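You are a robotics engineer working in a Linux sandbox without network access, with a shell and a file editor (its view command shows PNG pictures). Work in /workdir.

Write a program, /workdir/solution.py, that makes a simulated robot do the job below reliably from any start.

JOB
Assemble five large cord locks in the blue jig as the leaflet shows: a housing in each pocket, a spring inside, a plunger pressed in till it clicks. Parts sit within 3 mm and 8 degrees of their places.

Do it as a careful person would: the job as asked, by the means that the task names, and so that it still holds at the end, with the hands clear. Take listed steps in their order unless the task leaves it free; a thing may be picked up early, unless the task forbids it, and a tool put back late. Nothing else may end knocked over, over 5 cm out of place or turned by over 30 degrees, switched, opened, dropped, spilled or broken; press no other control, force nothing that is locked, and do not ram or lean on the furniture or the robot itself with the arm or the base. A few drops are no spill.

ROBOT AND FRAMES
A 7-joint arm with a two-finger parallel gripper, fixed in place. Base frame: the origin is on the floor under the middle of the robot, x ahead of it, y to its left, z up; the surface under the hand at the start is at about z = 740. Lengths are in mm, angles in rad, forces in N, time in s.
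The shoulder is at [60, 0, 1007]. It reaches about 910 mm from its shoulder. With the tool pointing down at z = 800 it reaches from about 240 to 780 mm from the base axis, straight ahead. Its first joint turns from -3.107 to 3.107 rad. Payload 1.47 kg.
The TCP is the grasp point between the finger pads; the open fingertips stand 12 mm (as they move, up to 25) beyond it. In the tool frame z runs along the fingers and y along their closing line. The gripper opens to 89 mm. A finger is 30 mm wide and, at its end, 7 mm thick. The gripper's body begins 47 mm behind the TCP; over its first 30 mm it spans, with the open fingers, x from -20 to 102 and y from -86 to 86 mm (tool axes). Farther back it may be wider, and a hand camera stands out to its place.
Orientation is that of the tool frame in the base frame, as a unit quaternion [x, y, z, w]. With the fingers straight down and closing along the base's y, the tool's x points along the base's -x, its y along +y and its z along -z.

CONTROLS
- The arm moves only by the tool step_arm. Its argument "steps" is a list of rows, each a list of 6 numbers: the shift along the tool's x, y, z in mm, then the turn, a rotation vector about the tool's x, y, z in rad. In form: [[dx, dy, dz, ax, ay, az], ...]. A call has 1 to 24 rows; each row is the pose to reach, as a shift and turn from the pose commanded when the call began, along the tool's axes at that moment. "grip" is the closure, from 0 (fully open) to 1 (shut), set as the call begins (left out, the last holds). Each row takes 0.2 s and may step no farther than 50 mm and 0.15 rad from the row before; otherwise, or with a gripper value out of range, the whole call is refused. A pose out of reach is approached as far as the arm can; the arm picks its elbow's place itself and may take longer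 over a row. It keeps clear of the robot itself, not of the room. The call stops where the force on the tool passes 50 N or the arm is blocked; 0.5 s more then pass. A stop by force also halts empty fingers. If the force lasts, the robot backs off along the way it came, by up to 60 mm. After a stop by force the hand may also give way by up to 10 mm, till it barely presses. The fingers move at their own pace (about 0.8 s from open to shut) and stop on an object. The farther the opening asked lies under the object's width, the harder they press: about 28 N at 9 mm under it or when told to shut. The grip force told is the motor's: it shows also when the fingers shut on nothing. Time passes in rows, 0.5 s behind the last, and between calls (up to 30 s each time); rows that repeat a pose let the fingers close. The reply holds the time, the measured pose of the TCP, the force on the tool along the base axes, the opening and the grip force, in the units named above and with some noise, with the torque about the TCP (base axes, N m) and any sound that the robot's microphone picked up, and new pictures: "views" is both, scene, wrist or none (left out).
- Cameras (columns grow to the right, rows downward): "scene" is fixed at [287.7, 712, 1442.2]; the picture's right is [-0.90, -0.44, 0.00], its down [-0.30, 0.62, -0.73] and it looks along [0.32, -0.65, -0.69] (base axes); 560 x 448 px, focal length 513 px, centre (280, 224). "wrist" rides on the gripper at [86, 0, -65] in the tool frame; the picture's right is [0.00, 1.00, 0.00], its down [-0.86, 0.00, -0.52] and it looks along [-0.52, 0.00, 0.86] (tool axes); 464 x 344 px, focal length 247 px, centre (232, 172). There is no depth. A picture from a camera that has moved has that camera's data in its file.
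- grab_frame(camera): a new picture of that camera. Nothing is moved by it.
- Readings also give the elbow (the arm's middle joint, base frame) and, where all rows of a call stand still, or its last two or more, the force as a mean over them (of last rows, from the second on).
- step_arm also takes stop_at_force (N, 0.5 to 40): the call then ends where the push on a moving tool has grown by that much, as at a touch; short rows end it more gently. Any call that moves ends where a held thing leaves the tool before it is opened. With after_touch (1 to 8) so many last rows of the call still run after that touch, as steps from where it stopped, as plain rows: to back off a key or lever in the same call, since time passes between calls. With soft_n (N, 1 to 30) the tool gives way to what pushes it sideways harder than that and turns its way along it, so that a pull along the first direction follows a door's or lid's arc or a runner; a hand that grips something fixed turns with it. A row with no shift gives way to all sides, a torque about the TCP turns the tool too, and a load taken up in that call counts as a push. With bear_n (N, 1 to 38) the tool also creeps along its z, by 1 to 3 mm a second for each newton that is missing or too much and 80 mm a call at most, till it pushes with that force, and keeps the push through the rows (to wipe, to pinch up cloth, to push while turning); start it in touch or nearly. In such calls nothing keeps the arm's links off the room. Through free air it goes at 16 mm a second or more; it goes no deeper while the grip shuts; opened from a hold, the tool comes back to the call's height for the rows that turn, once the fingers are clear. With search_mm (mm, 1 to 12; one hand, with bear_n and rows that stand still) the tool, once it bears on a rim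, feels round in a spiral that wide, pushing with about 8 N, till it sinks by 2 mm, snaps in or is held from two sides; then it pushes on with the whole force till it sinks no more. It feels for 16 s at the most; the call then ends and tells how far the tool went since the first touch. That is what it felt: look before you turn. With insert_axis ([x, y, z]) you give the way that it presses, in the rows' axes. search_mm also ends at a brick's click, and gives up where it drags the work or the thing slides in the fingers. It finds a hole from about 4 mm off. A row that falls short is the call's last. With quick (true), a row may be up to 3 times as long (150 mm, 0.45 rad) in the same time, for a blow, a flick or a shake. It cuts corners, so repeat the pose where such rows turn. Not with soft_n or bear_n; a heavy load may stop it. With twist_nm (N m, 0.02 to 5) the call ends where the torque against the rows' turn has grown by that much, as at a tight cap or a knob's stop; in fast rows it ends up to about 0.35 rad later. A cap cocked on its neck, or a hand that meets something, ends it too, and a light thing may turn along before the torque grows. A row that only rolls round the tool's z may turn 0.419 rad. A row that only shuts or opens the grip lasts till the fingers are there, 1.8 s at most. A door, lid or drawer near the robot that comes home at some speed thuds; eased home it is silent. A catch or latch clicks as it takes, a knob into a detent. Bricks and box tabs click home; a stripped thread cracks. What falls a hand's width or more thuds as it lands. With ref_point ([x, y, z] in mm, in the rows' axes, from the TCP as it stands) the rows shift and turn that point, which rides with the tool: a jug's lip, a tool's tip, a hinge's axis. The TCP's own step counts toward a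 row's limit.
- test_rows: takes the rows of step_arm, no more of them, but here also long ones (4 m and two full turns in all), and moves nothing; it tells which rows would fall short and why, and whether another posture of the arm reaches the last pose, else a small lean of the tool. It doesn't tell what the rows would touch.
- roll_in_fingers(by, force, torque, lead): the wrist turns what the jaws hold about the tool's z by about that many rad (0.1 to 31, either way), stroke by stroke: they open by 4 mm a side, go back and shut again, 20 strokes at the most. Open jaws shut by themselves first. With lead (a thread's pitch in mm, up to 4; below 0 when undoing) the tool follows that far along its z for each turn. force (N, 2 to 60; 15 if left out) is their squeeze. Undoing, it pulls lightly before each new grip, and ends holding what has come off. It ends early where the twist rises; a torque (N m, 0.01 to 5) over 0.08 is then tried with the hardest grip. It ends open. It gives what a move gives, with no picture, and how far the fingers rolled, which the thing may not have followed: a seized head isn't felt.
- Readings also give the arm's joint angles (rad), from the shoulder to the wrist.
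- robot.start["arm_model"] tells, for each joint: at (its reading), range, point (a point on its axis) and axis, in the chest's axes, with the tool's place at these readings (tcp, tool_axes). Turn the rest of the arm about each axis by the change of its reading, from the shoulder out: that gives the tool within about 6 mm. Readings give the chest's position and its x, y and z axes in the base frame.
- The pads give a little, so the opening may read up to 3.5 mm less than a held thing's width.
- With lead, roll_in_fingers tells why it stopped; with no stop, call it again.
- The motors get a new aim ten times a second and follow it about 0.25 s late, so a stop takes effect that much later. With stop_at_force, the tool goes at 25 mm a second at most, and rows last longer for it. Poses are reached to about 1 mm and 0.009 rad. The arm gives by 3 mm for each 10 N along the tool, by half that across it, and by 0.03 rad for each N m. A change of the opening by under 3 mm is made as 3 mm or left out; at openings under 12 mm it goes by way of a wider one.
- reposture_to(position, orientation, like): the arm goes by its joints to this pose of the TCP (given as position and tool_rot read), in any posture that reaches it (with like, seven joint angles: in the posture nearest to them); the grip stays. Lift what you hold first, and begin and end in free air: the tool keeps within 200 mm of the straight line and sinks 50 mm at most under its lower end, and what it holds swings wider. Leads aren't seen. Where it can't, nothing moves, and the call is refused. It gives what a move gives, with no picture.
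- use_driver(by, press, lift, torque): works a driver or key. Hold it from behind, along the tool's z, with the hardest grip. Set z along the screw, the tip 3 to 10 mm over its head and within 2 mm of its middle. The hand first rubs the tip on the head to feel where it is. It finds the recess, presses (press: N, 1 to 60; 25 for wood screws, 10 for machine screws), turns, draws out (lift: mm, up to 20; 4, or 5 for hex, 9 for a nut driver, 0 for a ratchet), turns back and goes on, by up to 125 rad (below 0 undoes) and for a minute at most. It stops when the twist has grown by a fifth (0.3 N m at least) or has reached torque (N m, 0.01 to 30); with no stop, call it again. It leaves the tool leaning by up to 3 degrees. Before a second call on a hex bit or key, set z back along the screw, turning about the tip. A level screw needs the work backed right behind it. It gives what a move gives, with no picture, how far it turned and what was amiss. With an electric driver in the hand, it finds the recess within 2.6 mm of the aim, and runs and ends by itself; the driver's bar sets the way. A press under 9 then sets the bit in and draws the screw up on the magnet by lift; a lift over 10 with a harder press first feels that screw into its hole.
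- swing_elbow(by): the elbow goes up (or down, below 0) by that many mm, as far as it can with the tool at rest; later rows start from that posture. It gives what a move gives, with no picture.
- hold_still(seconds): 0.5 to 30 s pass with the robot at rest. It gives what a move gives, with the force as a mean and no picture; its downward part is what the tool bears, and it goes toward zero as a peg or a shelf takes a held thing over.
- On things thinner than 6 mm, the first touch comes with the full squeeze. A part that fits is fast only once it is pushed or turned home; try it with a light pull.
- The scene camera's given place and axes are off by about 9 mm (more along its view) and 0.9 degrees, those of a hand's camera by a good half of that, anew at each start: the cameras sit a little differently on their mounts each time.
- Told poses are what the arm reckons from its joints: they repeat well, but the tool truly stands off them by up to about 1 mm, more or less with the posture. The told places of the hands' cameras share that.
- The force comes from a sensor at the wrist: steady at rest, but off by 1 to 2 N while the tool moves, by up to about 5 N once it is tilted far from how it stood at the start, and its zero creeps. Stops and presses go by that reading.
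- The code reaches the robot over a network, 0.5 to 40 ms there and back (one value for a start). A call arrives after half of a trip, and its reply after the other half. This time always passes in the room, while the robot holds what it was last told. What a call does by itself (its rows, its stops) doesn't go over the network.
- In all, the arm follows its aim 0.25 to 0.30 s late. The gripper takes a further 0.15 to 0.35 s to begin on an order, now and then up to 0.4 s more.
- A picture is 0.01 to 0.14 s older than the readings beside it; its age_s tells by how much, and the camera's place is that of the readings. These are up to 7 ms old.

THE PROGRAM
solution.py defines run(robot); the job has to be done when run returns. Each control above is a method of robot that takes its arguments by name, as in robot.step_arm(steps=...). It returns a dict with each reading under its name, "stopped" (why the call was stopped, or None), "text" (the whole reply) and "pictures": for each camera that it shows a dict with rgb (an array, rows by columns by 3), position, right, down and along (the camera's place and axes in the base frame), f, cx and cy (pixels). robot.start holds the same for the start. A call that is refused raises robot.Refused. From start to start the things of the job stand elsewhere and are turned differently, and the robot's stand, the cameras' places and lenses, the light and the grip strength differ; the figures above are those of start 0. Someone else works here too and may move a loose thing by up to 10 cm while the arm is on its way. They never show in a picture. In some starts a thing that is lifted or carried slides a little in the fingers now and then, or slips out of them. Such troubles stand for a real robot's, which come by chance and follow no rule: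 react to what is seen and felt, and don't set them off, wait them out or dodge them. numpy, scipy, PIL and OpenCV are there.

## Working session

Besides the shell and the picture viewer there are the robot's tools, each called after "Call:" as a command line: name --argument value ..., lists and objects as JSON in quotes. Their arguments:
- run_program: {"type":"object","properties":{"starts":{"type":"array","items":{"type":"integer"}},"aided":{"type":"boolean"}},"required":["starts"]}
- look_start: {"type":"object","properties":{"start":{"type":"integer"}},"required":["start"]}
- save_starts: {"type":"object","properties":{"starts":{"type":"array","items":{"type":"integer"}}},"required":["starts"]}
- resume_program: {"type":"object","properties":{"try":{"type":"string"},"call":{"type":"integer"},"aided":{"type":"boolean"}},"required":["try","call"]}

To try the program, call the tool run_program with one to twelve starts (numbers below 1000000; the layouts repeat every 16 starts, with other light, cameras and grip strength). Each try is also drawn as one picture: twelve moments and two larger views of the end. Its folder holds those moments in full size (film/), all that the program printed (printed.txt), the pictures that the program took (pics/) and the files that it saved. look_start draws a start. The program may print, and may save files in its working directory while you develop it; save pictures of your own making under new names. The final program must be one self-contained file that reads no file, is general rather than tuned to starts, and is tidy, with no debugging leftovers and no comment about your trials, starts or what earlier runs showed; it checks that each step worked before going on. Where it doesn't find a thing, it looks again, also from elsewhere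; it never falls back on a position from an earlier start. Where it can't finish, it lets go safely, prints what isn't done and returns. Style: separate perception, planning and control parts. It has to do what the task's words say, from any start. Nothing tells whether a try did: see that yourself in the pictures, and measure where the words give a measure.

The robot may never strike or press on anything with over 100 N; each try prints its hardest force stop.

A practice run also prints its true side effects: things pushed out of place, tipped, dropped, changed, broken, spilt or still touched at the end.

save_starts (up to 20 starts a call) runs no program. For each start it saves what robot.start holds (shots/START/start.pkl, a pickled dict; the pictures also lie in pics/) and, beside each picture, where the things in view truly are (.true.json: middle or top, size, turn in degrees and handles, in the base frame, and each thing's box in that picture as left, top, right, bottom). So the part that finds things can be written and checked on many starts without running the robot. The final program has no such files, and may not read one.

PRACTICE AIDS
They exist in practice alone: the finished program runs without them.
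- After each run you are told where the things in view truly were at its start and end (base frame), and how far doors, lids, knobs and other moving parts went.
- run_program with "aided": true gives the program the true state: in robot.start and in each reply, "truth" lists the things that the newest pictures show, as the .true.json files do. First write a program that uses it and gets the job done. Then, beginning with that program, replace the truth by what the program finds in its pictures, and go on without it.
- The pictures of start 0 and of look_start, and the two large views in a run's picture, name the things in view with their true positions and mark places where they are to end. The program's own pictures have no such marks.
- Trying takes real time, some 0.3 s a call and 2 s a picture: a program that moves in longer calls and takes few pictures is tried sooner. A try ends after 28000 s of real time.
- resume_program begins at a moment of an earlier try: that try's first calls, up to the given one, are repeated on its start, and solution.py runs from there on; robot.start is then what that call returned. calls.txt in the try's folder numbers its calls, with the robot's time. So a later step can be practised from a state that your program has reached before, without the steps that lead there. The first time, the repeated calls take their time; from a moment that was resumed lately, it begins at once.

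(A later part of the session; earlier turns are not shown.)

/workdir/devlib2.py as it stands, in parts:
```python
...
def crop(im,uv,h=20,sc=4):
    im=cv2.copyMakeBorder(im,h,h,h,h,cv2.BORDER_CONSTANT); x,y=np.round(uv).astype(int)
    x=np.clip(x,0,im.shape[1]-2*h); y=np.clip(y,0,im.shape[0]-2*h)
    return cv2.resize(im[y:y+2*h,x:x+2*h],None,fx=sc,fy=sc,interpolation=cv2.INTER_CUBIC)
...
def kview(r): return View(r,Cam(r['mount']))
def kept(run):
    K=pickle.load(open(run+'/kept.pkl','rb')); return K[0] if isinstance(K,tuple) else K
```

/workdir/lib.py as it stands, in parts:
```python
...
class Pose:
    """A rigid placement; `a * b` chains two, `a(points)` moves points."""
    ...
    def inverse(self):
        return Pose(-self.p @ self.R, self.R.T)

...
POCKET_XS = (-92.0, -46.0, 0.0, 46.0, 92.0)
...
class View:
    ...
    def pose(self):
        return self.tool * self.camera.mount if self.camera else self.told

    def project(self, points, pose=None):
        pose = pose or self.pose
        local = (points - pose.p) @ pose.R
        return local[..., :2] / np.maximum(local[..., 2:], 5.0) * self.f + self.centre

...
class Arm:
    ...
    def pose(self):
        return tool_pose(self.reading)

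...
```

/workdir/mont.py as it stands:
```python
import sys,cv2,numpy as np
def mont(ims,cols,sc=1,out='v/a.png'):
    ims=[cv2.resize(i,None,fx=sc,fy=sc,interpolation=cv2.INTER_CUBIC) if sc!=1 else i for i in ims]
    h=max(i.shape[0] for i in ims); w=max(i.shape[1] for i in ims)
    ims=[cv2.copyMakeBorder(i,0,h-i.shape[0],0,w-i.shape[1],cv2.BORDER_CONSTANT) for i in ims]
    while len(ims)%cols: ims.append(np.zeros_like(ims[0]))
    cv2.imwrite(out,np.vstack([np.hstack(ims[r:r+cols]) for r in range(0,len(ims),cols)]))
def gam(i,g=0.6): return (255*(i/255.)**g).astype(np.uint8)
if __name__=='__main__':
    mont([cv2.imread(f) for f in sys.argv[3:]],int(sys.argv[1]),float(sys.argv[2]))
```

```bash
cd /workdir && cat src/60_job.py x_log.py replay.py devlib2.py t_kept.py sub.py
```

```text
# ======================================================================
# The job
# ======================================================================

JIG_LOOKS = [((0, -40, 220), 0), ((-60, 50, 170), 0), ((-70, -30, 180), 0.8), ((20, -40, 190), 1.6),
             ((60, 50, 170), 0), ((70, -30, 180), -0.8), ((-20, -40, 190), -1.6)]    # eye in the jig's frame, turn


TRIES = 10                           # for each step at each pocket


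class Job:
    def __init__(self, robot):
        self.robot, self.pilot = robot, Pilot(robot)
        self.arm, self.kinematics = self.pilot.arm, self.pilot.kinematics
        self.bench = self.handler = None
        self.clicked, self.barred = set(), []
        self.tries, self.surveys_left = collections.Counter(), 4

    # ---- looking ----

    def find_jig(self):
        """The jig's rough frame from the scene camera, or else from looks around."""
        shoulder = self.kinematics.shoulder
        jig = spot_jig(View(self.robot.start), shoulder)
        for bearing in (0.0, -0.8, 0.8, -1.5, 1.5):
            if jig is not None:
                break
            pose = Pose(shoulder + rot_z(bearing) @ (330, 0, 130), hand_axes(bearing, 0.9))
            joints = self.kinematics.posture(pose)
            if joints is not None and self.arm.swing(pose, joints):
                jig = spot_jig(View(self.robot.grab_frame(camera="scene")), shoulder) \
                    or spot_jig(self.pilot.picture(), shoulder)
        if jig is None:
            raise Trouble("the jig wasn't found")
        return jig

    def measure_jig(self, jig):
        """The jig's exact frame and the views that gave it; calibrates the hand camera."""
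        for _ in range(3):
            relief, away = blind_relief(jig), heading(jig.R[:, 1])
            views = [self.pilot.look(jig([0, 0, JIG_SIZE[2]]), jig(eye), relief, away - turn) for eye, turn in JIG_LOOKS]
            views = list(filter(None, views))
            if len(views) > 3:
                jig, agreement = calibrate(views, jig, self.pilot.camera)
                log("jig", jig.p, agreement, self.pilot.camera.mount.p)
                if agreement > 0.7:
                    return jig, views
        raise Trouble("the jig couldn't be measured")

    def sweep(self, jig, relief, shift=(0, 0, 0)):
        """Views of the whole bench, row by row."""
        places = [np.add((x, y, 0), shift) for row, y in enumerate((120, -5, -130))
                  for x in (225, 75, -75, -225)[::1 - 2 * (row % 2)]]
        views = [self.pilot.look(jig(place - (0, 20, 0)), jig(place + (0, 0, 250)), relief) for place in places]
        return list(filter(None, views))

    def search_bench(self):
        """Look over the whole bench again, from other places than before."""
        self.surveys_left -= 1
        shift = rot_z(2.1 * self.surveys_left) @ (35, 0, 0)
        self.bench.take_stock(self.sweep(self.bench.jig, self.bench.airspace(), shift), 350)
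        self.barred = []

    def look_at(self, place, offset):
        """A view of the place from that offset: outward, to the left and up."""
        eye = place + rot_z(self.kinematics.outward(place)) @ offset
        return self.pilot.look(place, eye, self.bench.airspace())

    def search_near(self, place, radius=125):
        """Find anew all parts around a place."""
        place = np.r_[place[:2], self.bench.jig.p[2]]
        views = list(filter(None, [self.look_at(place, offset) for offset in ((-35, -65, 230), (50, 0, 230), (-35, 65, 230))]))
        if views:
            self.bench.forget(place, radius)
            found = self.bench.notice(views, place, radius + 10)
            log("near", [(p.kind.name, p.pose.p, p.score) for p in found])

    def inspect(self, part):
        """Close views of a loose part, with its pose brought up to date from them."""
        place, views, shown = part.pose.p, [], True
        for side in (35, -55):
            views += filter(None, [self.look_at(place, (25, side, 155))])
            shown = not views or self.bench.confirm(part, views)
            if views and shown and part.score > SURE[part.kind]:
                break
        if not shown:
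            raise Missing(place)
        if views:
            self.bench.notice(views, place, 70, SURE)
        return views

    def look_into(self, pocket):
        """Look straight down into a pocket, and note how many parts are seated there."""
        view = self.look_at(self.bench.seat(SPRING, pocket).p, (0, 0, 155))
        keep("seat", self.arm.reading, ("any", pocket))
        if view is None:
            raise Trouble(f"there is no view of pocket {pocket + 1}")
        self.bench.counts[pocket] = self.bench.count_in(pocket, view)
        return self.bench.counts[pocket]

    # ---- handling ----

    def shift_part(self, part, pocket=None):
        """Move a part to its seat at that pocket, or to a better place on the table.
        False if there is no way to take it."""
        bench, handler = self.bench, self.handler
        views = self.inspect(part)
        planner = GraspPlanner(self.kinematics, bench.relief(without=part), self.barred)
        move = plan_move(planner, part, None if pocket is None else bench.seat(part.kind, pocket))
        log(part.kind.name, pocket, part.pose.p, part.score, describe(move, self.kinematics))
        if move is None:
            return False
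        stance = part.pose.inverse() * move.part.pose
        try:
            views.append(handler.hover(move))
            keep("hover", self.arm.reading, move)
            if not bench.confirm(part, views[-1:], turned=False) or not bench.confirm(part, views, turned=False):
                raise Missing(part.pose.p)
            move.part = Part(part.kind, part.pose * stance)
            handler.pick(move)
        except Blocked:
            self.barred.append(move.pick)
            raise
        bench.loose.remove(part)
        try:
            handler.carry(move)
            handler.lower(move)
        except Trouble:
            if self.arm.held:
                self.barred.append(move.pick)
                handler.put_back(move)
            raise
        handler.let_go(move)
        if not move.target.exact:
            bench.loose.append(Part(part.kind, move.target.pose, part.score))
        elif self.look_into(pocket) <= KINDS.index(part.kind):
            raise Trouble(f"it doesn't show in pocket {pocket + 1}")
        return True

    def try_parts(self, parts, pocket=None):
        """Move the first of these parts that can be taken; False if there is none."""
        for part in sorted(parts, key=lambda p: (not self.bench.on_jig(p), p.score < SURE[p.kind],
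                                                 p.distance(self.arm.pose.p))):
            if self.shift_part(part, pocket):
                return True
        return False

    def fill(self, kind, pocket):
        """One move toward getting a part of this kind into its seat: clear the jig,
        bring a part, make room around one, or else look for one."""
        bench = self.bench
        own = [part for part in bench.loose if part.kind is kind]
        near = [part for part in bench.loose if any(0 < part.distance(other.pose.p) < 60 for other in own)]
        if not (self.try_parts([part for part in bench.loose if bench.on_jig(part) and part.kind is not kind])
                or self.try_parts(own, pocket) or self.try_parts(near)) and self.surveys_left:
            self.search_bench()

    def press(self, pocket):
        if self.handler.press(pocket):
            self.clicked.add(pocket)
        else:
            self.look_into(pocket)
            raise Trouble("the plunger didn't click")

    def next_pocket(self):
        """The pocket that is next in the leaflet's order, or None when there is no more to do."""
        counts = self.bench.counts
        waiting = [k for k in POCKETS if k not in self.clicked and self.tries[k, counts[k]] < TRIES]
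        return min(waiting, key=lambda k: min(counts[k], 2), default=None)

    def assemble(self):
        jig, views = self.measure_jig(self.find_jig())
        self.arm.open_to(30)
        self.bench = Bench(jig, views + self.sweep(jig, blind_relief(jig)))
        log("stock", [(p.kind.name[0], round(p.score, 2)) for p in self.bench.loose])
        self.handler = Handler(self.pilot, self.bench)
        for pocket in iter(self.next_pocket, None):
            count = self.bench.counts[pocket]
            self.tries[pocket, count] += 1
            try:
                self.fill(KINDS[count], pocket) if count < len(KINDS) else self.press(pocket)
            except Trouble as trouble:
                if self.arm.held:
                    raise
                print(f"Pocket {pocket + 1}, {KINDS[min(count, 2)].name}: {trouble}; looking again.")
                self.arm.open_to(30)
                self.search_near(trouble.place if isinstance(trouble, Missing) else self.arm.pose.p)

    def withdraw(self):
        """Let go of whatever is still held, gently, and take the hand clear."""
        arm = self.arm
        if arm.held:
            arm.feel(UP * (TABLE_Z - arm.aim.p[2]), TOUCH, mm=2.0)
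            arm.open_to(arm.held + 2 * RELEASE_GAP)
        arm.line(arm.aim.shifted(UP * max(0.0, TABLE_Z + 200 - arm.aim.p[2])))

    def report(self):
        for pocket in POCKETS:
            if pocket not in self.clicked:
                lacking = [f"no {kind.name}" for kind in KINDS[self.bench.counts[pocket] if self.bench else 0:]]
                print(f"Not done: pocket {pocket + 1} has {', '.join(lacking) or 'a plunger that did not click'}.")
        print(f"{len(self.clicked)} of {len(POCKETS)} cord locks are assembled.")


def run(robot):
    job = Job(robot)
    try:
        job.assemble()
    except (Trouble, robot.Refused) as trouble:
        print(f"Stopped: {trouble}.")
    job.withdraw()
    job.report()
import pickle,time,traceback,os
np.set_printoptions(suppress=True,linewidth=200,precision=2)
KEPT=[]; JOB=[]
def fmt(a):
    if isinstance(a,np.ndarray): return str(a.round(2).tolist()).replace(', ',',')
    if isinstance(a,(float,np.floating)): return f'{a:.2f}'
    if isinstance(a,(list,tuple)): return '('+' '.join(fmt(b) for b in a)+')'
    return str(a)
class Cap(BaseException): pass
def log(*a):
    if JOB[0].arm.reading['time_s']>1700 and not JOB[1:]:
        JOB.append(1); raise Cap('time cap')
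    with open('log.txt','a') as f: f.write(f"{JOB[0].arm.reading['time_s']:6.0f} "+' '.join(fmt(b) for b in a)+'\n')
_print=print
def print(*a):
    log(*a)
    if not str(a[0]).startswith('  '): _print(*a)
def pp(P): return (P.p,P.R)
def keep(tag,reading,what):
    r=dict(reading); r['tag']=tag
    if isinstance(what,Move): 
        r['what']=dict(kind=what.part.kind.name,part=pp(what.part.pose),hold=pp(what.hold),target=pp(what.target.pose),drop=what.drop)
        if r.get('truth'):
            P=what.part.pose if tag=='hover' else tool_pose(r)*what.hold.inverse()
            T=[t for t in r['truth'] if t['name']=='large '+what.part.kind.name]
            if T:
                t=min(T,key=lambda t:np.linalg.norm(t['centre']-P.p)); log('   truth',tag,t['centre']-P.p,'tool',(t['centre']-P.p)@tool_pose(r).R,'tilt',t.get('tilt'),'yaw',t.get('yaw'),'exp',math.degrees(math.acos(min(1,P.R[2,2]))))
    else: r['what']=what
    r['mount']=pp(JOB[0].pilot.camera.mount); r['jig']=pp(JOB[0].bench.jig); KEPT.append(r)
def describe(m,k):
    if m is None: return 'NONE'
    d=lambda P:f"t{math.degrees(math.asin(P.R[2,0])):.0f} y{math.degrees(wrap(heading(np.cross(UP,P.R[:,1]))-k.outward(P.p))):.0f}"
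    return f"{'SEAT' if m.target.exact else 'STAGE'} {'sq' if m.grip.square else 'SKEW'}{m.grip.width} gap{(m.opening-m.grip.width)/2:.1f} {d(m.pick)} -> {d(m.place)} tip{fmt(m.hold([0,0,24]).round())} drop{m.drop:.1f} cost{m.cost:.2f}"
_init=Job.__init__
def init(self,robot): _init(self,robot); JOB.append(self)
Job.__init__=init
TAPE=[]
class Tape:
    def __init__(s,r): s._r=r; s.start=r.start; s.Refused=r.Refused; TAPE.append(dict(r.start))
    def __getattr__(s,n):
        def f(**k):
            try: a=getattr(s._r,n)(**k)
            except s.Refused as e: TAPE.append((n,k,str(e))); raise
            TAPE.append((n,k,dict(a))); return a
        return f
_run=run
def run(robot):
    robot=Tape(robot)
    t0=time.time(); c0=time.process_time()
    try: _run(robot)
    except (Exception,Cap): _print(traceback.format_exc()[-900:])
    pickle.dump((KEPT,TAPE),open('kept.pkl','wb')); _print(f"sim {JOB[0].arm.reading['time_s']:.0f}s real {time.time()-t0:.0f}s cpu {time.process_time()-c0:.0f}s")
"""replay(run, until): feeds a run's recorded replies to the current code (lib + x_log); returns the Job at time `until`."""
import pickle,os,sys,numpy as np
class Stop(BaseException): pass
class Refused(Exception): pass
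class Fake:
    Refused=Refused
    def __init__(s,tape,until): s.start=tape[0]; s.tape=tape; s.i=0; s.until=until; s.warned=False
    def __getattr__(s,n):
        def f(**k):
            s.i+=1
            if s.i>=len(s.tape): raise Stop
            m,kk,a=s.tape[s.i]
            if m!=n: print('DIVERGED at',s.i,m,n); raise Stop
            if n=='step_arm' and not s.warned and np.abs(np.array(k['steps'][-1])-kk['steps'][-1]).max()>3: print('drift at',s.i,a['time_s']); s.warned=True
            if isinstance(a,str): raise Refused(a)
            if a['time_s']>s.until: raise Stop
            return a
        return f
def replay(run,until,own=True,patch=None,quiet=False):
    tape=pickle.load(open(run+'/kept.pkl','rb'))[1]
    G={'__name__':'sol'}; src=open(run+'/solution.py' if own else '/workdir/solution.py').read(); exec(compile(src,'sol','exec'),G)
    G['log']=(lambda *a:None) if quiet else lambda *a:print(f"{G['JOB'][0].arm.reading['time_s']:6.0f}",*map(G['fmt'],a)); G['keep']=lambda *a:None
    if patch: patch(G)
    try: G['_run'](Fake(tape,until))
    except Stop: G['TB']=sys.exc_info()[2]
    return G['JOB'][0],G
from lib import *
import pickle,time,glob
np.set_printoptions(suppress=True,linewidth=200,precision=2)
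def old_reading(l):
    return dict(position=l['p'],tool_rot=Rotation.from_matrix(l['R']).as_quat(),opening=l['opening'],pictures={'wrist':l['pic']},truth=l.get('truth'),tag=l['tag'])
def load(n):
    f=sorted(glob.glob(f'/workdir/runs/01[0-2]_start{n}/data.pkl'))[-1]
    return pickle.load(open(f,'rb'))
def setup(n):
    D=load(n); s=D['start']; cam=Camera(s); k=Kinematics(s)
    V={t:[View(l,cam) for l in D['log'] if l['tag']==t] for t in ('jig','finger','survey','close')}
    for t in V:
        for v,l in zip(V[t],[l for l in D['log'] if l['tag']==t]): v.log=l
    jig,a=calibrate(V['jig'],spot_jig(View(s),k.shoulder),cam)
    return D,V,cam,k,jig
TKINDS={'large housing':HOUSING,'large spring':SPRING,'large plunger':PLUNGER}
def true_part(t,dz=0.6):
    k=TKINDS[t['name']]; y=math.radians(t['yaw']); tilt=t.get('tilt',0)
    if tilt>60: R=rot_z(y)@ON_FACE
    else: R=rot_z(y)
    return Part(k,Pose(np.array(t['centre'])+(0,0,dz),R))
def cached(n):
    import os
    D=load(n); s=D['start']; cam=Camera(s); k=Kinematics(s)
    V={t:[] for t in ('jig','finger','survey','close')}
    for l in D['log']:
        v=View(l,cam); v.log=l; V[l['tag']].append(v)
    f=f'/workdir/v/cal{n}.pkl'
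    if not os.path.exists(f):
        jig,a=calibrate(V['jig'],spot_jig(View(s),k.shoulder),cam); pickle.dump((jig.p,jig.R,cam.mount.p,cam.mount.R),open(f,'wb'))
    a=pickle.load(open(f,'rb')); cam.mount=Pose(*a[2:])
    for v in V['jig']: v.__dict__.pop('unmasked',None)
    return D,V,cam,k,Pose(*a[:2])
def others(D):
    o={}
    for l in [D['start']]+D['log']:
        for t in l.get('truth') or []:
            if not t['name'].startswith('large '): o[(t['name'],tuple(t['centre']))]=t
    return list(o.values())
def crop(im,uv,h=20,sc=4):
    im=cv2.copyMakeBorder(im,h,h,h,h,cv2.BORDER_CONSTANT); x,y=np.round(uv).astype(int)
    x=np.clip(x,0,im.shape[1]-2*h); y=np.clip(y,0,im.shape[0]-2*h)
    return cv2.resize(im[y:y+2*h,x:x+2*h],None,fx=sc,fy=sc,interpolation=cv2.INTER_CUBIC)
def u8(a,s=255): 
    a=np.clip(a*s,0,255).astype(np.uint8); return a[:,:,::-1].copy() if a.ndim==3 else cv2.cvtColor(a,cv2.COLOR_GRAY2BGR)
class Cam:
    def __init__(s,m): s.mount=Pose(*m)
def kview(r): return View(r,Cam(r['mount']))
def kept(run):
    K=pickle.load(open(run+'/kept.pkl','rb')); return K[0] if isinstance(K,tuple) else K
from devlib2 import *
from mont import mont,gam
import sys
K=kept(sys.argv[1])
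ims=[]
for i in map(int,sys.argv[2:]):
    r=K[i]; v=kview(r); im=gam(v.rgb[:,:,::-1].copy(),0.7)
    cv2.putText(im,f"{i} {r['tag']}",(5,15),0,0.5,(0,255,255)); ims.append(im)
mont(ims,3)
def sub(f,a,b):
    f=f if '/' in f or f.endswith('.py') else __import__('glob').glob(f'/workdir/src/{f}*.py')[0]
    s=open(f).read(); assert s.count(a)==1,(f,s.count(a),a); open(f,'w').write(s.replace(a,b))
def subdef(f,start,end,b):
    f=__import__('glob').glob(f'/workdir/src/{f}*.py')[0]
    s=open(f).read(); assert s.count(start)==1,(f,start); i=s.index(start); j=len(s) if end is None else s.index(end,i+1); open(f,'w').write(s[:i]+b+s[j:])
```

```bash
cd /workdir && cat runs/016_start7/log.txt | grep -v "   push\|   truth" | cut -c1-220 | sed -n 1,230p | tail -135
```

```text
   624    confirm plunger [-0.09,0.19,-0.0,-0.0,-0.0,-0.0] 0.97 (0.92 0.95 0.93 0.06)
   624 plunger 0 [527.63,270.1,744.82] 0.97 STAGE sq13.7 gap5.0 t0 y6 -> t-0 y-0 tip[0.0,-2.0,1.0] drop0.0 cost1.60
   632    confirm plunger [0.24,-0.2,-0.03,0.0,-0.0,0.0] 0.86 (0.92 0.96 0.88 0.21)
   632    confirm plunger [-0.14,0.05,-0.09,0.0,-0.0,-0.0] 0.98 (0.97 0.98 0.93 0.15)
   642 grip 13.60 miss [0.0,-0.5,0.1,0.0,0.0,0.0]
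   650 lower (0 0) at [0.15,0.37,-0.18]
   656    confirm plunger [0.05,0.04,-0.01,-0.0,-0.0,0.01] 0.77 (0.94 0.34 0.94 0.01)
   656 plunger 0 [490.11,130.73,744.89] 0.77 SEAT sq13.7 gap5.0 t-30 y0 -> t60 y-24 tip[0.0,4.0,5.0] drop4.6 cost1.17
   662    confirm plunger [0.93,0.03,-0.04,0.0,-0.0,-0.0] 0.77 (0.94 0.60 0.90 0.16)
   662    confirm plunger [-0.77,-0.14,-0.2,0.0,-0.0,0.0] 0.77 (0.97 0.34 0.95 0.09)
   669 grip 13.60 miss [0.15,0.26,0.06,-0.0,-0.0,0.0]
   686 lower (0 0) at [-0.29,-0.4,22.18]
   693 lower (0 1.60) at [0.51,2.5,21.38]
   700 lower (0 -1.60) at [-0.19,-2.1,21.08]
   707 lower (1.70 0) at [2.11,-0.2,21.48]
   714 lower (-1.70 0) at [-2.09,0.31,21.28]
   721 lower (0 3.20) at [-0.29,2.5,21.48]
   728 lower (0 -3.20) at [0.2,-3.4,20.68]
   741 Pocket 1, plunger: it doesn't go in; looking again.
   751 near ((plunger [491.4,131.09,744.81] 0.91))
   754    confirm plunger [0.25,0.16,-0.01,-0.0,-0.0,0.01] 0.78 (0.93 0.36 0.93 0.00)
   754 plunger 0 [491.64,131.25,744.8] 0.78 STAGE sq13.7 gap5.0 t-0 y0 -> t-0 y45 tip[0.0,-2.0,1.0] drop0.0 cost1.63
   762    confirm plunger [0.37,-0.32,-0.03,0.0,-0.0,-0.0] 0.85 (0.88 0.96 0.90 0.19)
   762    confirm plunger [-0.22,0.07,-0.14,0.0,-0.0,-0.0] 0.87 (0.93 0.70 0.94 0.11)
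   768 grip 13.60 miss [-0.29,-0.12,-0.45,0.01,-0.0,-0.0]
   776 lower (0 0) at [0.35,-0.13,-0.26]
   783    confirm plunger [-0.28,-0.36,-0.0,-0.0,-0.0,0.0] 0.82 (0.93 0.50 0.93 0.03)
   783 plunger 0 [489.78,130.33,744.89] 0.82 SEAT sq13.7 gap5.0 t-30 y44 -> t60 y-24 tip[-0.0,4.0,5.0] drop4.6 cost1.20
   790    confirm plunger [0.15,0.42,-0.03,0.0,0.0,-0.01] 0.82 (0.94 0.60 0.94 0.12)
   790    confirm plunger [-0.15,-0.37,-0.12,0.0,-0.0,0.0] 0.84 (0.97 0.48 0.97 0.08)
   799 grip 13.60 miss [0.4,0.29,0.28,0.01,-0.0,0.0]
   816 lower (0 0) at [-0.19,0.02,21.46]
   823 lower (0 1.60) at [-0.09,1.72,21.66]
   830 lower (0 -1.60) at [0.61,-1.48,21.36]
   837 lower (1.70 0) at [2.41,0.12,21.46]
   844 lower (-1.70 0) at [-1.99,0.03,21.16]
   851 lower (0 3.20) at [0.51,2.92,21.16]
   856 lower (0 -3.20) at [0.7,-3.28,20.36]
   869 Pocket 1, plunger: it doesn't go in; looking again.
   879 near ((plunger [490.02,130.99,744.85] 0.90))
   882    confirm plunger [0.3,0.61,-0.01,-0.0,-0.0,-0.01] 0.84 (0.92 0.57 0.93 0.02)
   882 plunger 0 [490.33,131.6,744.85] 0.84 STAGE sq13.7 gap5.0 t-0 y45 -> t0 y90 tip[0.0,-2.0,2.0] drop0.0 cost1.70
   891    confirm plunger [0.0,0.0,0.0,0.0,0.0,0.0] -0.21 (0.00 0.06 0.00 0.00)
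   891 Pocket 1, plunger: it is gone from its place; looking again.
   901 near ((plunger [411.46,145.09,744.87] 0.87))
   904    confirm plunger [0.0,0.17,-0.0,-0.0,-0.0,-0.02] 0.89 (0.93 0.73 0.93 0.07)
   904 plunger 0 [411.46,145.26,744.87] 0.89 SEAT sq13.7 gap5.0 t-40 y22 -> t50 y-24 tip[0.0,7.0,1.0] drop3.2 cost1.05
   910    confirm plunger [0.62,0.35,-0.05,0.0,-0.0,0.0] 0.79 (0.94 0.60 0.91 0.13)
   910    confirm plunger [-0.52,-0.4,-0.14,-0.0,0.0,-0.0] 0.92 (0.97 0.73 0.95 0.10)
   915 grip 13.60 miss [-0.23,-0.02,-0.52,-0.0,-0.0,0.0]
   933 lower (0 0) at [-0.19,-0.42,23.83]
   940 lower (0 1.60) at [-0.39,2.48,23.13]
   947 lower (0 -1.60) at [-0.49,-2.12,22.83]
   954 lower (1.70 0) at [2.91,0.48,23.33]
   961 lower (-1.70 0) at [-1.69,-0.32,22.83]
   968 lower (0 3.20) at [0.12,3.78,23.13]
   976 lower (0 -3.20) at [0.3,-3.32,22.13]
   989 Pocket 1, plunger: it doesn't go in; looking again.
   998 near ((plunger [412.02,145.45,744.79] 0.95))
  1002    confirm plunger [0.38,0.46,0.0,-0.0,-0.0,-0.0] 0.87 (0.93 0.66 0.93 0.06)
  1002 plunger 0 [412.4,145.9,744.8] 0.87 STAGE sq13.7 gap5.0 t0 y23 -> t-0 y90 tip[-0.0,-2.0,1.0] drop0.0 cost1.69
  1012    confirm plunger [0.02,-0.3,-0.03,0.0,-0.0,-0.0] 0.86 (0.89 0.96 0.93 0.26)
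  1012    confirm plunger [0.0,0.13,-0.0,0.0,-0.0,0.0] 0.90 (0.94 0.79 0.96 0.17)
  1018 grip 13.60 miss [0.16,0.26,0.11,-0.0,0.0,0.0]
  1028 lower (0 0) at [0.22,-0.44,-0.42]
  1036    confirm plunger [-0.48,0.23,-0.01,-0.0,0.0,-0.0] 0.82 (0.91 0.56 0.94 0.03)
  1036 plunger 0 [489.58,130.92,744.89] 0.82 SEAT sq13.7 gap5.0 t-35 y88 -> t55 y-24 tip[0.0,6.0,1.0] drop4.1 cost1.18
  1044    confirm plunger [-0.34,0.19,-0.03,0.0,0.0,0.0] 0.85 (0.94 0.60 0.94 0.05)
  1044    confirm plunger [0.19,-0.22,-0.08,0.0,0.0,0.0] 0.89 (0.95 0.58 0.97 0.05)
  1051 grip 13.60 miss [-0.19,-0.25,0.0,0.0,0.0,0.0]
  1068 lower (0 0) at [-0.39,-0.02,22.9]
  1075 lower (0 1.60) at [-0.59,1.68,22.9]
  1082 lower (0 -1.60) at [0.01,-0.92,22.3]
  1089 lower (1.70 0) at [1.51,0.58,22.8]
  1096 lower (-1.70 0) at [-1.69,0.29,22.6]
  1103 lower (0 3.20) at [0.41,3.78,22.3]
  1110 lower (0 -3.20) at [0.0,-2.92,22.1]
  1123 Pocket 1, plunger: it doesn't go in; looking again.
  1134 near ((plunger [489.3,131.68,744.84] 0.88))
  1138    confirm plunger [0.16,0.24,-0.01,-0.0,0.0,0.0] 0.83 (0.91 0.60 0.94 0.04)
  1138 plunger 1 [489.46,131.92,744.84] 0.83 STAGE sq13.7 gap5.0 t-0 y-90 -> t-0 y90 tip[-0.0,-2.0,2.0] drop0.0 cost1.69
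  1148    confirm plunger [0.26,-0.25,-0.02,-0.0,-0.0,0.0] 0.85 (0.93 0.96 0.95 0.37)
  1148    confirm plunger [-0.12,0.16,-0.09,-0.0,0.0,0.0] 0.90 (0.95 0.80 0.97 0.22)
  1153 grip 13.60 miss [0.13,-0.29,0.39,0.0,-0.0,0.0]
  1166 lower (0 0) at [0.27,0.39,-0.27]
  1175    confirm plunger [0.23,0.26,-0.0,-0.0,0.0,0.01] 0.90 (0.93 0.70 0.93 0.03)
  1175 plunger 1 [490.3,130.96,744.89] 0.90 SEAT sq13.7 gap5.0 t-35 y-88 -> t55 y-19 tip[0.0,6.0,1.0] drop4.1 cost1.10
  1183    confirm plunger [0.17,-1.12,-0.05,-0.0,-0.0,-0.01] 0.81 (0.94 0.60 0.94 0.16)
  1183    confirm plunger [-0.21,0.96,-0.22,0.0,-0.0,0.0] 0.92 (0.97 0.70 0.97 0.11)
  1189 grip 13.60 miss [-0.13,-0.31,-0.62,-0.0,0.0,-0.0]
  1194 refused it found no way there; nothing moved [0.32,0.02,0.04,2.54,0.71,0.15,0.38] [0.86,0.38,-0.18,2.59,0.76,-0.78,-0.1]
  1194 refused it found no way there; nothing moved [0.32,0.02,0.04,2.54,0.71,0.15,0.38] [0.86,0.38,-0.18,2.59,0.76,-0.78,-0.1]
  1195 refused it found no way there; nothing moved [0.31,-0.04,0.03,2.54,0.58,0.2,0.5] [0.89,0.31,-0.2,2.59,0.82,-0.74,-0.18]
  1197 refused it found no way there; nothing moved [0.3,-0.25,-0.02,2.44,0.27,0.5,0.77] [1.01,0.04,-0.25,2.43,1.39,-0.61,-0.85]
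  1205 Pocket 2, plunger: no way there; looking again.
  1216 near ((plunger [490.33,131.45,744.83] 0.96))
  1220    confirm plunger [0.15,0.01,-0.01,-0.0,0.0,-0.0] 0.88 (0.93 0.67 0.93 0.05)
  1220 plunger 1 [490.47,131.45,744.82] 0.88 SEAT sq13.7 gap5.0 t50 y92 -> t-40 y161 tip[0.0,9.0,1.0] drop0.2 cost1.95
  1231    confirm plunger [-0.01,-0.1,-0.0,-0.0,-0.0,0.0] 0.64 (0.74 0.73 0.94 0.29)
  1231    confirm plunger [0.01,0.04,-0.03,-0.0,0.0,-0.0] 0.80 (0.86 0.71 0.97 0.18)
  1237 grip 13.60 miss [-0.08,-0.12,-0.06,0.0,-0.01,-0.0]
  1254 lower (0 0) at [0.21,-0.1,0.83]
  1264    seat 1 [0.35,-0.27] rim 0.70 blue 0.03 ring 0.19 [0.3,1.8] mouth 0.38 0.49 0.52
  1264 Pocket 2, plunger: it doesn't show in pocket 2; looking again.
  1272 near ()
  1275    confirm plunger [0.18,0.32,-0.01,-0.0,0.0,0.0] 0.84 (0.91 0.64 0.94 0.05)
  1275 plunger 1 [632.43,330.41,744.86] 0.84 STAGE sq13.7 gap5.0 t-0 y-42 -> t-0 y-135 tip[0.0,-2.0,1.0] drop0.0 cost2.32
  1284    confirm plunger [0.5,-0.68,-0.01,-0.0,-0.0,-0.0] 0.88 (0.92 0.96 0.91 0.21)
  1284    confirm plunger [-0.38,0.29,-0.23,-0.0,-0.0,-0.0] 0.91 (0.94 0.82 0.95 0.15)
  1290 grip 13.60 miss [0.22,-0.22,0.12,0.0,0.0,-0.0]
  1300 lower (0 0) at [-0.26,0.17,-0.48]
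  1310    confirm plunger [0.0,0.46,-0.01,-0.0,-0.0,0.01] 0.87 (0.93 0.65 0.93 0.06)
  1310 plunger 1 [490.07,131.16,744.89] 0.87 SEAT sq13.7 gap5.0 t-35 y-133 -> t55 y-19 tip[0.0,6.0,1.0] drop4.1 cost1.53
  1323    confirm plunger [-0.53,-1.39,-0.06,-0.0,0.0,-0.01] 0.81 (0.94 0.60 0.91 0.10)
  1323    confirm plunger [0.51,1.14,-0.28,-0.0,-0.0,0.01] 0.90 (0.96 0.67 0.95 0.09)
  1329 grip 13.60 miss [-0.01,0.45,0.04,-0.0,0.0,-0.0]
  1333 refused it found no way there; nothing moved [0.57,-0.07,-0.42,2.56,1.09,0.51,1.27] [0.77,0.04,-0.27,2.61,0.93,-0.13,0.58]
  1333 refused it found no way there; nothing moved [0.57,-0.07,-0.42,2.56,1.09,0.51,1.27] [0.76,0.04,-0.26,2.61,0.93,-0.13,0.58]
  1334 refused it found no way there; nothing moved [0.55,-0.13,-0.41,2.56,0.98,0.52,1.37] [0.76,-0.03,-0.28,2.62,0.9,-0.1,0.59]
  1336 refused it found no way there; nothing moved [0.43,-0.34,-0.32,2.48,0.61,0.71,1.75] [1.01,0.03,-0.24,2.43,1.39,-0.61,-0.85]
  1344 Pocket 2, plunger: no way there; looking again.
  1356 near ((plunger [489.51,131.14,744.86] 0.86))
  1360    confirm plunger [0.24,0.49,-0.01,-0.0,-0.0,0.0] 0.88 (0.94 0.67 0.94 0.05)
  1360 plunger 1 [489.75,131.63,744.85] 0.88 STAGE sq13.7 gap5.0 t-0 y45 -> t0 y-45 tip[0.0,-2.0,1.0] drop0.0 cost1.98
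  1370    confirm plunger [0.16,-0.36,-0.03,0.0,-0.0,-0.0] 0.84 (0.90 0.96 0.95 0.35)
  1370    confirm plunger [-0.07,0.17,0.01,0.0,-0.0,-0.0] 0.91 (0.94 0.85 0.97 0.22)
  1375 grip 13.60 miss [-0.23,0.21,-0.1,0.0,0.0,-0.0]
  1385 lower (0 0) at [0.16,0.19,-0.16]
  1392    confirm plunger [-0.03,0.29,-0.01,-0.0,0.0,0.0] 0.74 (0.91 0.37 0.94 0.05)
  1392 plunger 1 [490.03,130.99,744.88] 0.74 SEAT sq13.7 gap5.0 t-35 y134 -> t55 y-19 tip[0.0,6.0,1.0] drop4.1 cost1.53
  1405    confirm plunger [-0.57,0.1,-0.02,-0.0,-0.0,-0.01] 0.87 (0.94 0.60 0.94 0.02)
  1405    confirm plunger [0.46,-0.16,-0.15,-0.0,0.0,0.01] 0.81 (0.95 0.37 0.97 0.04)
  1410 grip 13.60 miss [0.06,0.22,0.28,0.0,-0.0,-0.01]
  1414 refused it found no way there; nothing moved [0.77,-0.06,-0.32,2.55,-1.14,0.55,-1.23] [0.69,0.01,-0.39,2.67,-0.19,-0.11,-0.67]
  1414 refused it found no way there; nothing moved [0.77,-0.06,-0.32,2.55,-1.14,0.55,-1.23] [0.69,0.01,-0.39,2.67,-0.19,-0.11,-0.67]
```

```bash
cd /workdir && for s in 3 5 6 7 8 9 10 11 12 13 14 15; do echo "== $s"; grep -h "   seat" runs/016_start$s/log.txt | awk '{printf "%s p%s rim%s ring%s %s m %s %s %s\n",$1,$3,$6,$10,$11,$13,$14,$15}' | tail -n +11 | paste -sd'|' ; done | cut -c1-420
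```

```text
== 3
526 p0 rim1.00 ring-0.01 [-0.0,0.3] m 0.38 0.50 0.55|599 p1 rim1.00 ring-0.01 [-0.9,-0.6] m 0.37 0.50 0.56|790 p2 rim1.00 ring0.00 [-0.6,0.9] m 0.35 0.51 0.55|857 p3 rim1.00 ring0.00 [-2.4,1.8] m 0.35 0.48 0.53|961 p4 rim1.00 ring-0.01 [-1.2,0.0] m 0.32 0.46 0.53
== 5
564 p0 rim1.00 ring-0.00 [-1.2,0.6] m 0.35 0.50 0.52|684 p1 rim1.00 ring-0.00 [-0.6,-1.2] m 0.35 0.49 0.53|894 p2 rim1.00 ring-0.00 [-2.1,-0.6] m 0.35 0.49 0.52|996 p3 rim1.00 ring-0.00 [-2.1,-0.9] m 0.32 0.49 0.52|1233 p4 rim1.00 ring-0.01 [-2.7,-0.6] m 0.29 0.47 0.51
== 6
900 p1 rim0.70 ring0.20 [-2.7,1.2] m 0.39 0.53 0.56|1487 p2 rim0.75 ring0.25 [-2.7,1.2] m 0.43 0.56 0.60
== 7
514 p0 rim0.74 ring0.23 [3.0,1.8] m 0.37 0.50 0.53|1264 p1 rim0.70 ring0.19 [0.3,1.8] m 0.38 0.49 0.52
== 8
553 p0 rim1.00 ring-0.01 [-0.9,1.5] m 0.40 0.54 0.58|627 p1 rim1.00 ring-0.01 [-0.6,0.9] m 0.40 0.55 0.59|683 p2 rim1.00 ring-0.01 [-1.5,-0.9] m 0.39 0.54 0.58|777 p3 rim1.00 ring-0.02 [-1.5,0.0] m 0.38 0.53 0.57|867 p4 rim1.00 ring-0.01 [-1.8,0.9] m 0.33 0.50 0.54
== 9
890 p1 rim1.00 ring0.01 [-2.1,-0.6] m 0.34 0.49 0.51|949 p2 rim1.00 ring-0.00 [-2.4,1.2] m 0.34 0.49 0.51|1059 p3 rim1.00 ring-0.01 [-0.6,-1.2] m 0.38 0.48 0.51
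== 10
546 p0 rim1.00 ring-0.00 [-0.3,1.5] m 0.35 0.47 0.50|758 p1 rim1.00 ring-0.00 [-0.3,-1.2] m 0.36 0.46 0.50|865 p2 rim1.00 ring-0.01 [2.1,0.0] m 0.35 0.47 0.50|967 p3 rim1.00 ring-0.01 [1.2,0.3] m 0.33 0.46 0.49
== 11
1345 p3 rim1.00 ring0.00 [-2.1,-0.6] m 0.34 0.45 0.47|1407 p4 rim1.00 ring0.01 [-2.1,-1.5] m 0.31 0.44 0.46
== 12
547 p0 rim1.00 ring0.00 [-0.9,1.8] m 0.38 0.55 0.58|646 p1 rim1.00 ring-0.01 [-1.8,0.9] m 0.37 0.54 0.59|753 p2 rim1.00 ring0.01 [-0.6,1.5] m 0.38 0.53 0.59|822 p3 rim1.00 ring-0.02 [-0.3,0.9] m 0.37 0.52 0.58|918 p4 rim1.00 ring-0.03 [-1.2,1.2] m 0.35 0.51 0.57
== 13
510 p0 rim0.75 ring0.25 [1.5,1.5] m 0.40 0.54 0.59|1186 p1 rim0.75 ring0.31 [2.1,1.2] m 0.44 0.57 0.61
== 14
516 p0 rim0.74 ring0.17 [0.3,0.9] m 0.34 0.44 0.48|1290 p1 rim0.74 ring0.15 [1.8,0.6] m 0.28 0.43 0.48
== 15
889 p1 rim1.00 ring-0.00 [0.6,1.5] m 0.34 0.52 0.55|944 p2 rim1.00 ring0.01 [1.5,1.5] m 0.37 0.53 0.57|1077 p3 rim1.00 ring0.01 [-0.0,1.5] m 0.35 0.51 0.54
```

```bash
cd /workdir && python3 -c "
from devlib2 import *
from mont import mont,gam
ims=[]
for s in (3,5,6,7,8,12,13,14):
    K=[r for r in kept(f'runs/016_start{s}') if r['tag']=='seat']
    for r in K[8:13]:
        v=kview(r); J=Pose(*r['jig']); P=J([POCKET_XS[r['what'][1]],0,45]); im=crop(gam(v.rgb[:,:,::-1].copy(),0.7),v.project(P),24,4)
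        d=J.inverse()(v.pose.p)-J.inverse()(P)
        cv2.putText(im,f'{s} {d[0]:.0f},{d[1]:.0f},{d[2]:.0f}',(5,15),0,0.5,(0,255,255)); ims.append(im)
mont(ims,10)
"
```

```text
(no output)
```

View /workdir/v/a.png

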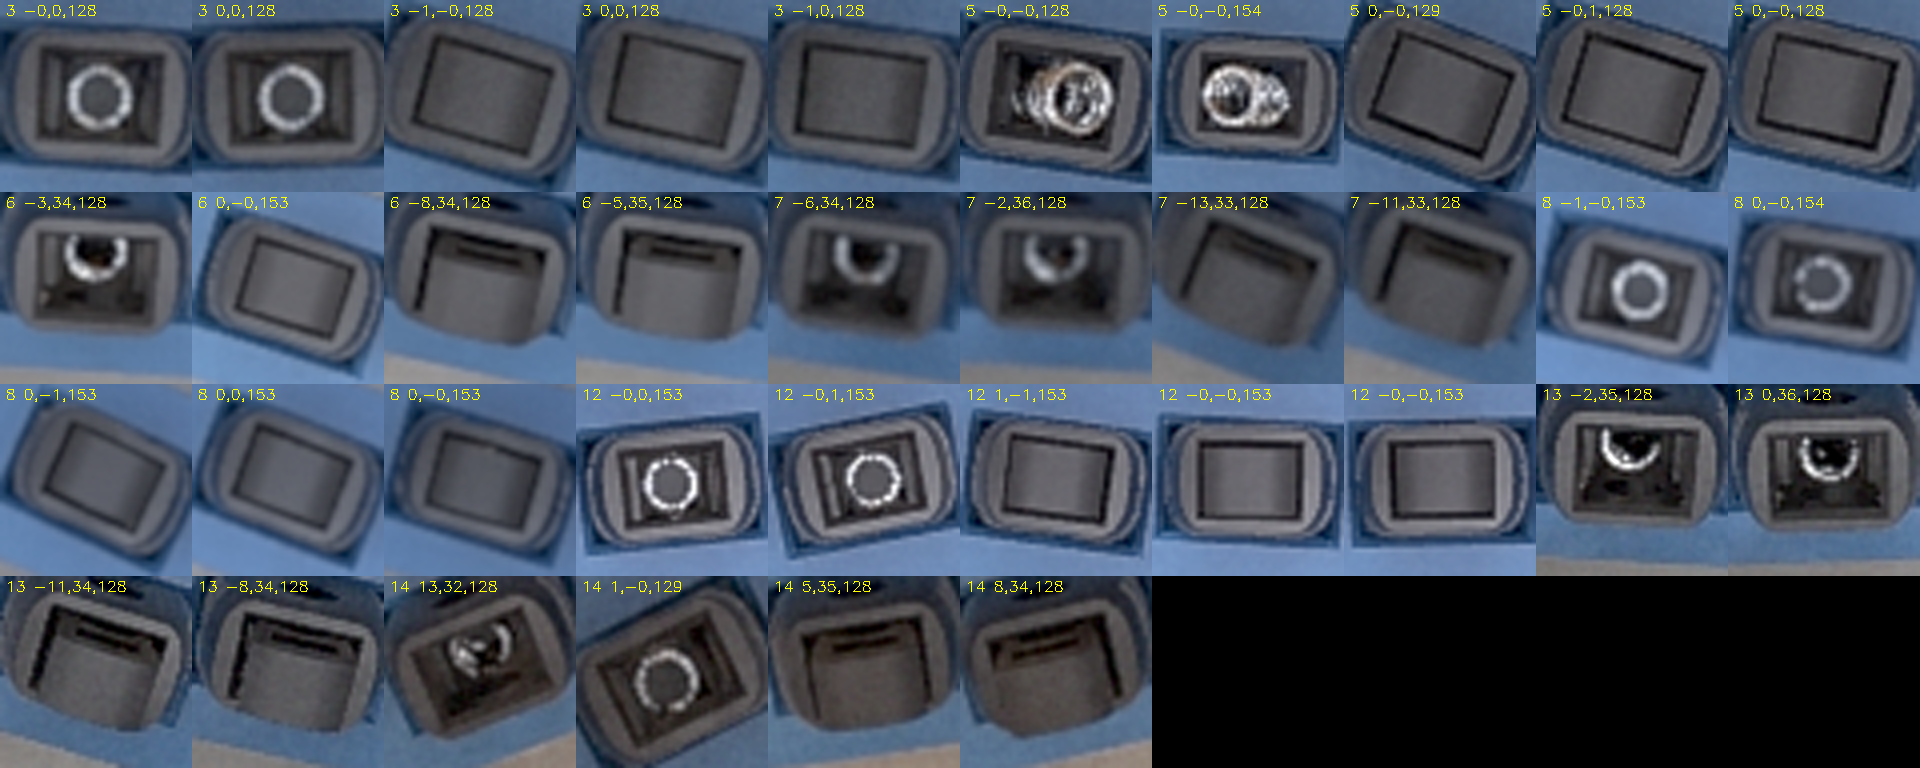

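```bash
cd /workdir && grep -v "   push\|   truth\|confirm" runs/016_start11/log.txt | cut -c1-200 | sed -n 1,42p
```

```text
    26 jig [690.04,80.13,740.61] 0.95 [84.36,2.84,-60.94]
    61 stock ((p 1.05) (p 1.05) (p 1.04) (h 1.02) (p 1.01) (h 1.00) (h 0.99) (p 0.99) (h 0.92) (h 0.85) (s 0.82) (s 0.80) (s 0.78) (s 0.74) (s 0.68) (s 0.22))
    93 spring None [693.56,171.6,755.73] 0.71 STAGE sq8.8 gap2.5 t10 y15 -> t17 y-45 tip[-0.0,-11.0,11.0] drop0.0 cost2.08
   107 grip 0.00 miss [0.21,-0.02,-0.22,-0.0,0.0,0.0]
   109 Pocket 1, housing: the fingers closed to 0.0 mm; looking again.
   118 near ((plunger [608.4,168.16,744.95] 0.99) (plunger [711.54,257.93,744.92] 0.96) (housing [621.38,222.68,758.57] 0.96) (spring [692.77,173.39,755.61] 0.64) (spring [738.02,68.45,749.6] 0.61))
   126 spring None [692.49,173.7,755.6] 0.57 STAGE sq8.8 gap5.0 t0 y-15 -> t0 y0 tip[-0.0,0.0,8.0] drop0.0 cost1.41
   138 grip 0.00 miss [0.27,0.2,0.17,-0.0,0.0,0.0]
   140 Pocket 1, housing: the fingers closed to 0.0 mm; looking again.
   148 near ((plunger [608.47,168.59,744.92] 1.02) (plunger [711.56,258.43,744.93] 0.99) (housing [621.43,223.07,758.54] 0.95) (spring [737.77,68.67,749.58] 0.75) (spring [692.66,174.24,755.61] 0.70) 
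   155 spring None [692.6,173.82,755.61] 0.65 STAGE sq8.8 gap5.0 t-0 y-30 -> t0 y0 tip[0.0,0.0,8.0] drop0.0 cost1.41
   166 grip 0.00 miss [0.17,0.31,0.19,0.0,-0.0,-0.0]
   168 Pocket 1, housing: the fingers closed to 0.0 mm; looking again.
   177 near ((plunger [608.68,168.48,744.92] 1.02) (plunger [711.81,258.4,744.87] 0.99) (housing [621.71,222.96,758.55] 0.99) (spring [692.92,174.62,755.6] 0.69) (spring [737.93,68.46,749.58] 0.66))
   184 spring None [693.03,174.57,755.6] 0.59 STAGE sq8.8 gap5.0 t0 y45 -> t0 y0 tip[0.0,0.0,8.0] drop0.0 cost1.41
   195 grip 0.00 miss [-0.0,0.05,0.08,0.0,-0.0,0.0]
   197 Pocket 1, housing: the fingers closed to 0.0 mm; looking again.
   207 near ((plunger [608.32,168.43,744.92] 1.01) (plunger [711.47,258.29,744.86] 0.96) (housing [621.22,222.95,758.54] 0.96) (spring [691.81,174.4,755.61] 0.69) (spring [737.85,68.4,749.59] 0.64))
   215 spring None [692.23,174.39,755.61] 0.62 STAGE sq8.8 gap5.0 t0 y45 -> t0 y0 tip[0.0,0.0,8.0] drop0.0 cost1.41
   230 grip 0.00 miss [-0.25,0.31,0.58,0.0,-0.0,-0.01]
   232 Pocket 1, housing: the fingers closed to 0.0 mm; looking again.
   242 near ((plunger [608.4,168.37,744.88] 1.00) (plunger [711.56,258.19,744.84] 0.98) (housing [621.36,222.84,758.52] 0.97) (spring [691.98,174.12,755.6] 0.74) (spring [737.64,68.5,749.58] 0.57) (sp
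   249 spring None [692.34,174.15,755.6] 0.56 STAGE sq8.8 gap5.0 t0 y60 -> t0 y0 tip[0.0,0.0,8.0] drop0.0 cost1.43
   263 pick touch 0.08
   267 grip 0.00 miss [0.38,0.18,0.08,-0.0,0.0,-0.0]
   269 Pocket 1, housing: the fingers closed to 0.0 mm; looking again.
   280 near ((plunger [608.38,168.74,744.91] 1.02) (housing [621.34,223.19,758.55] 0.99) (plunger [711.55,258.55,744.87] 0.98) (spring [691.89,174.89,755.62] 0.64) (spring [576.18,131.82,749.6] 0.57) 
   288 spring None [692.14,174.65,755.62] 0.63 STAGE sq8.8 gap5.0 t0 y-60 -> t0 y-0 tip[0.0,0.0,8.0] drop0.0 cost1.43
   299 grip 0.00 miss [0.07,-0.49,0.29,0.0,0.0,0.0]
   301 Pocket 1, housing: the fingers closed to 0.0 mm; looking again.
   311 near ((plunger [608.51,168.5,744.91] 1.02) (plunger [711.84,258.17,744.87] 0.98) (housing [621.59,222.93,758.53] 0.96) (spring [692.43,175.03,755.61] 0.66) (spring [737.66,68.32,749.59] 0.59) (
   318 spring None [692.49,175.02,755.6] 0.55 STAGE sq8.8 gap5.0 t0 y75 -> t0 y0 tip[0.0,-0.0,8.0] drop0.0 cost1.45
   332 grip 0.00 miss [-0.47,-0.05,0.38,0.0,0.0,0.0]
   334 Pocket 1, housing: the fingers closed to 0.0 mm; looking again.
   344 near ((plunger [608.27,168.53,744.93] 1.02) (plunger [711.66,258.31,744.9] 0.98) (housing [621.42,222.93,758.54] 0.92) (spring [691.7,174.94,755.61] 0.68) (spring [737.7,68.45,749.59] 0.63) (sp
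   351 spring None [692.14,174.78,755.61] 0.61 STAGE sq8.8 gap5.0 t0 y-75 -> t-0 y0 tip[0.0,-0.0,8.0] drop0.0 cost1.45
   366 grip 0.00 miss [0.33,-0.33,0.2,0.0,-0.0,0.0]
   368 Pocket 1, housing: the fingers closed to 0.0 mm; looking again.
   378 near ((plunger [608.48,168.59,744.94] 1.02) (plunger [711.69,258.38,744.91] 0.99) (housing [621.54,222.99,758.55] 0.95) (spring [692.29,175.16,755.62] 0.69) (spring [737.94,68.56,749.58] 0.66) 
   384 spring None [692.32,175.1,755.62] 0.56 STAGE sq8.8 gap5.0 t-0 y105 -> t-0 y-0 tip[-0.0,0.0,8.0] drop0.0 cost1.55
   398 grip 0.00 miss [0.02,-0.29,0.06,0.0,-0.0,-0.0]
   400 Pocket 1, housing: the fingers closed to 0.0 mm; looking again.
```

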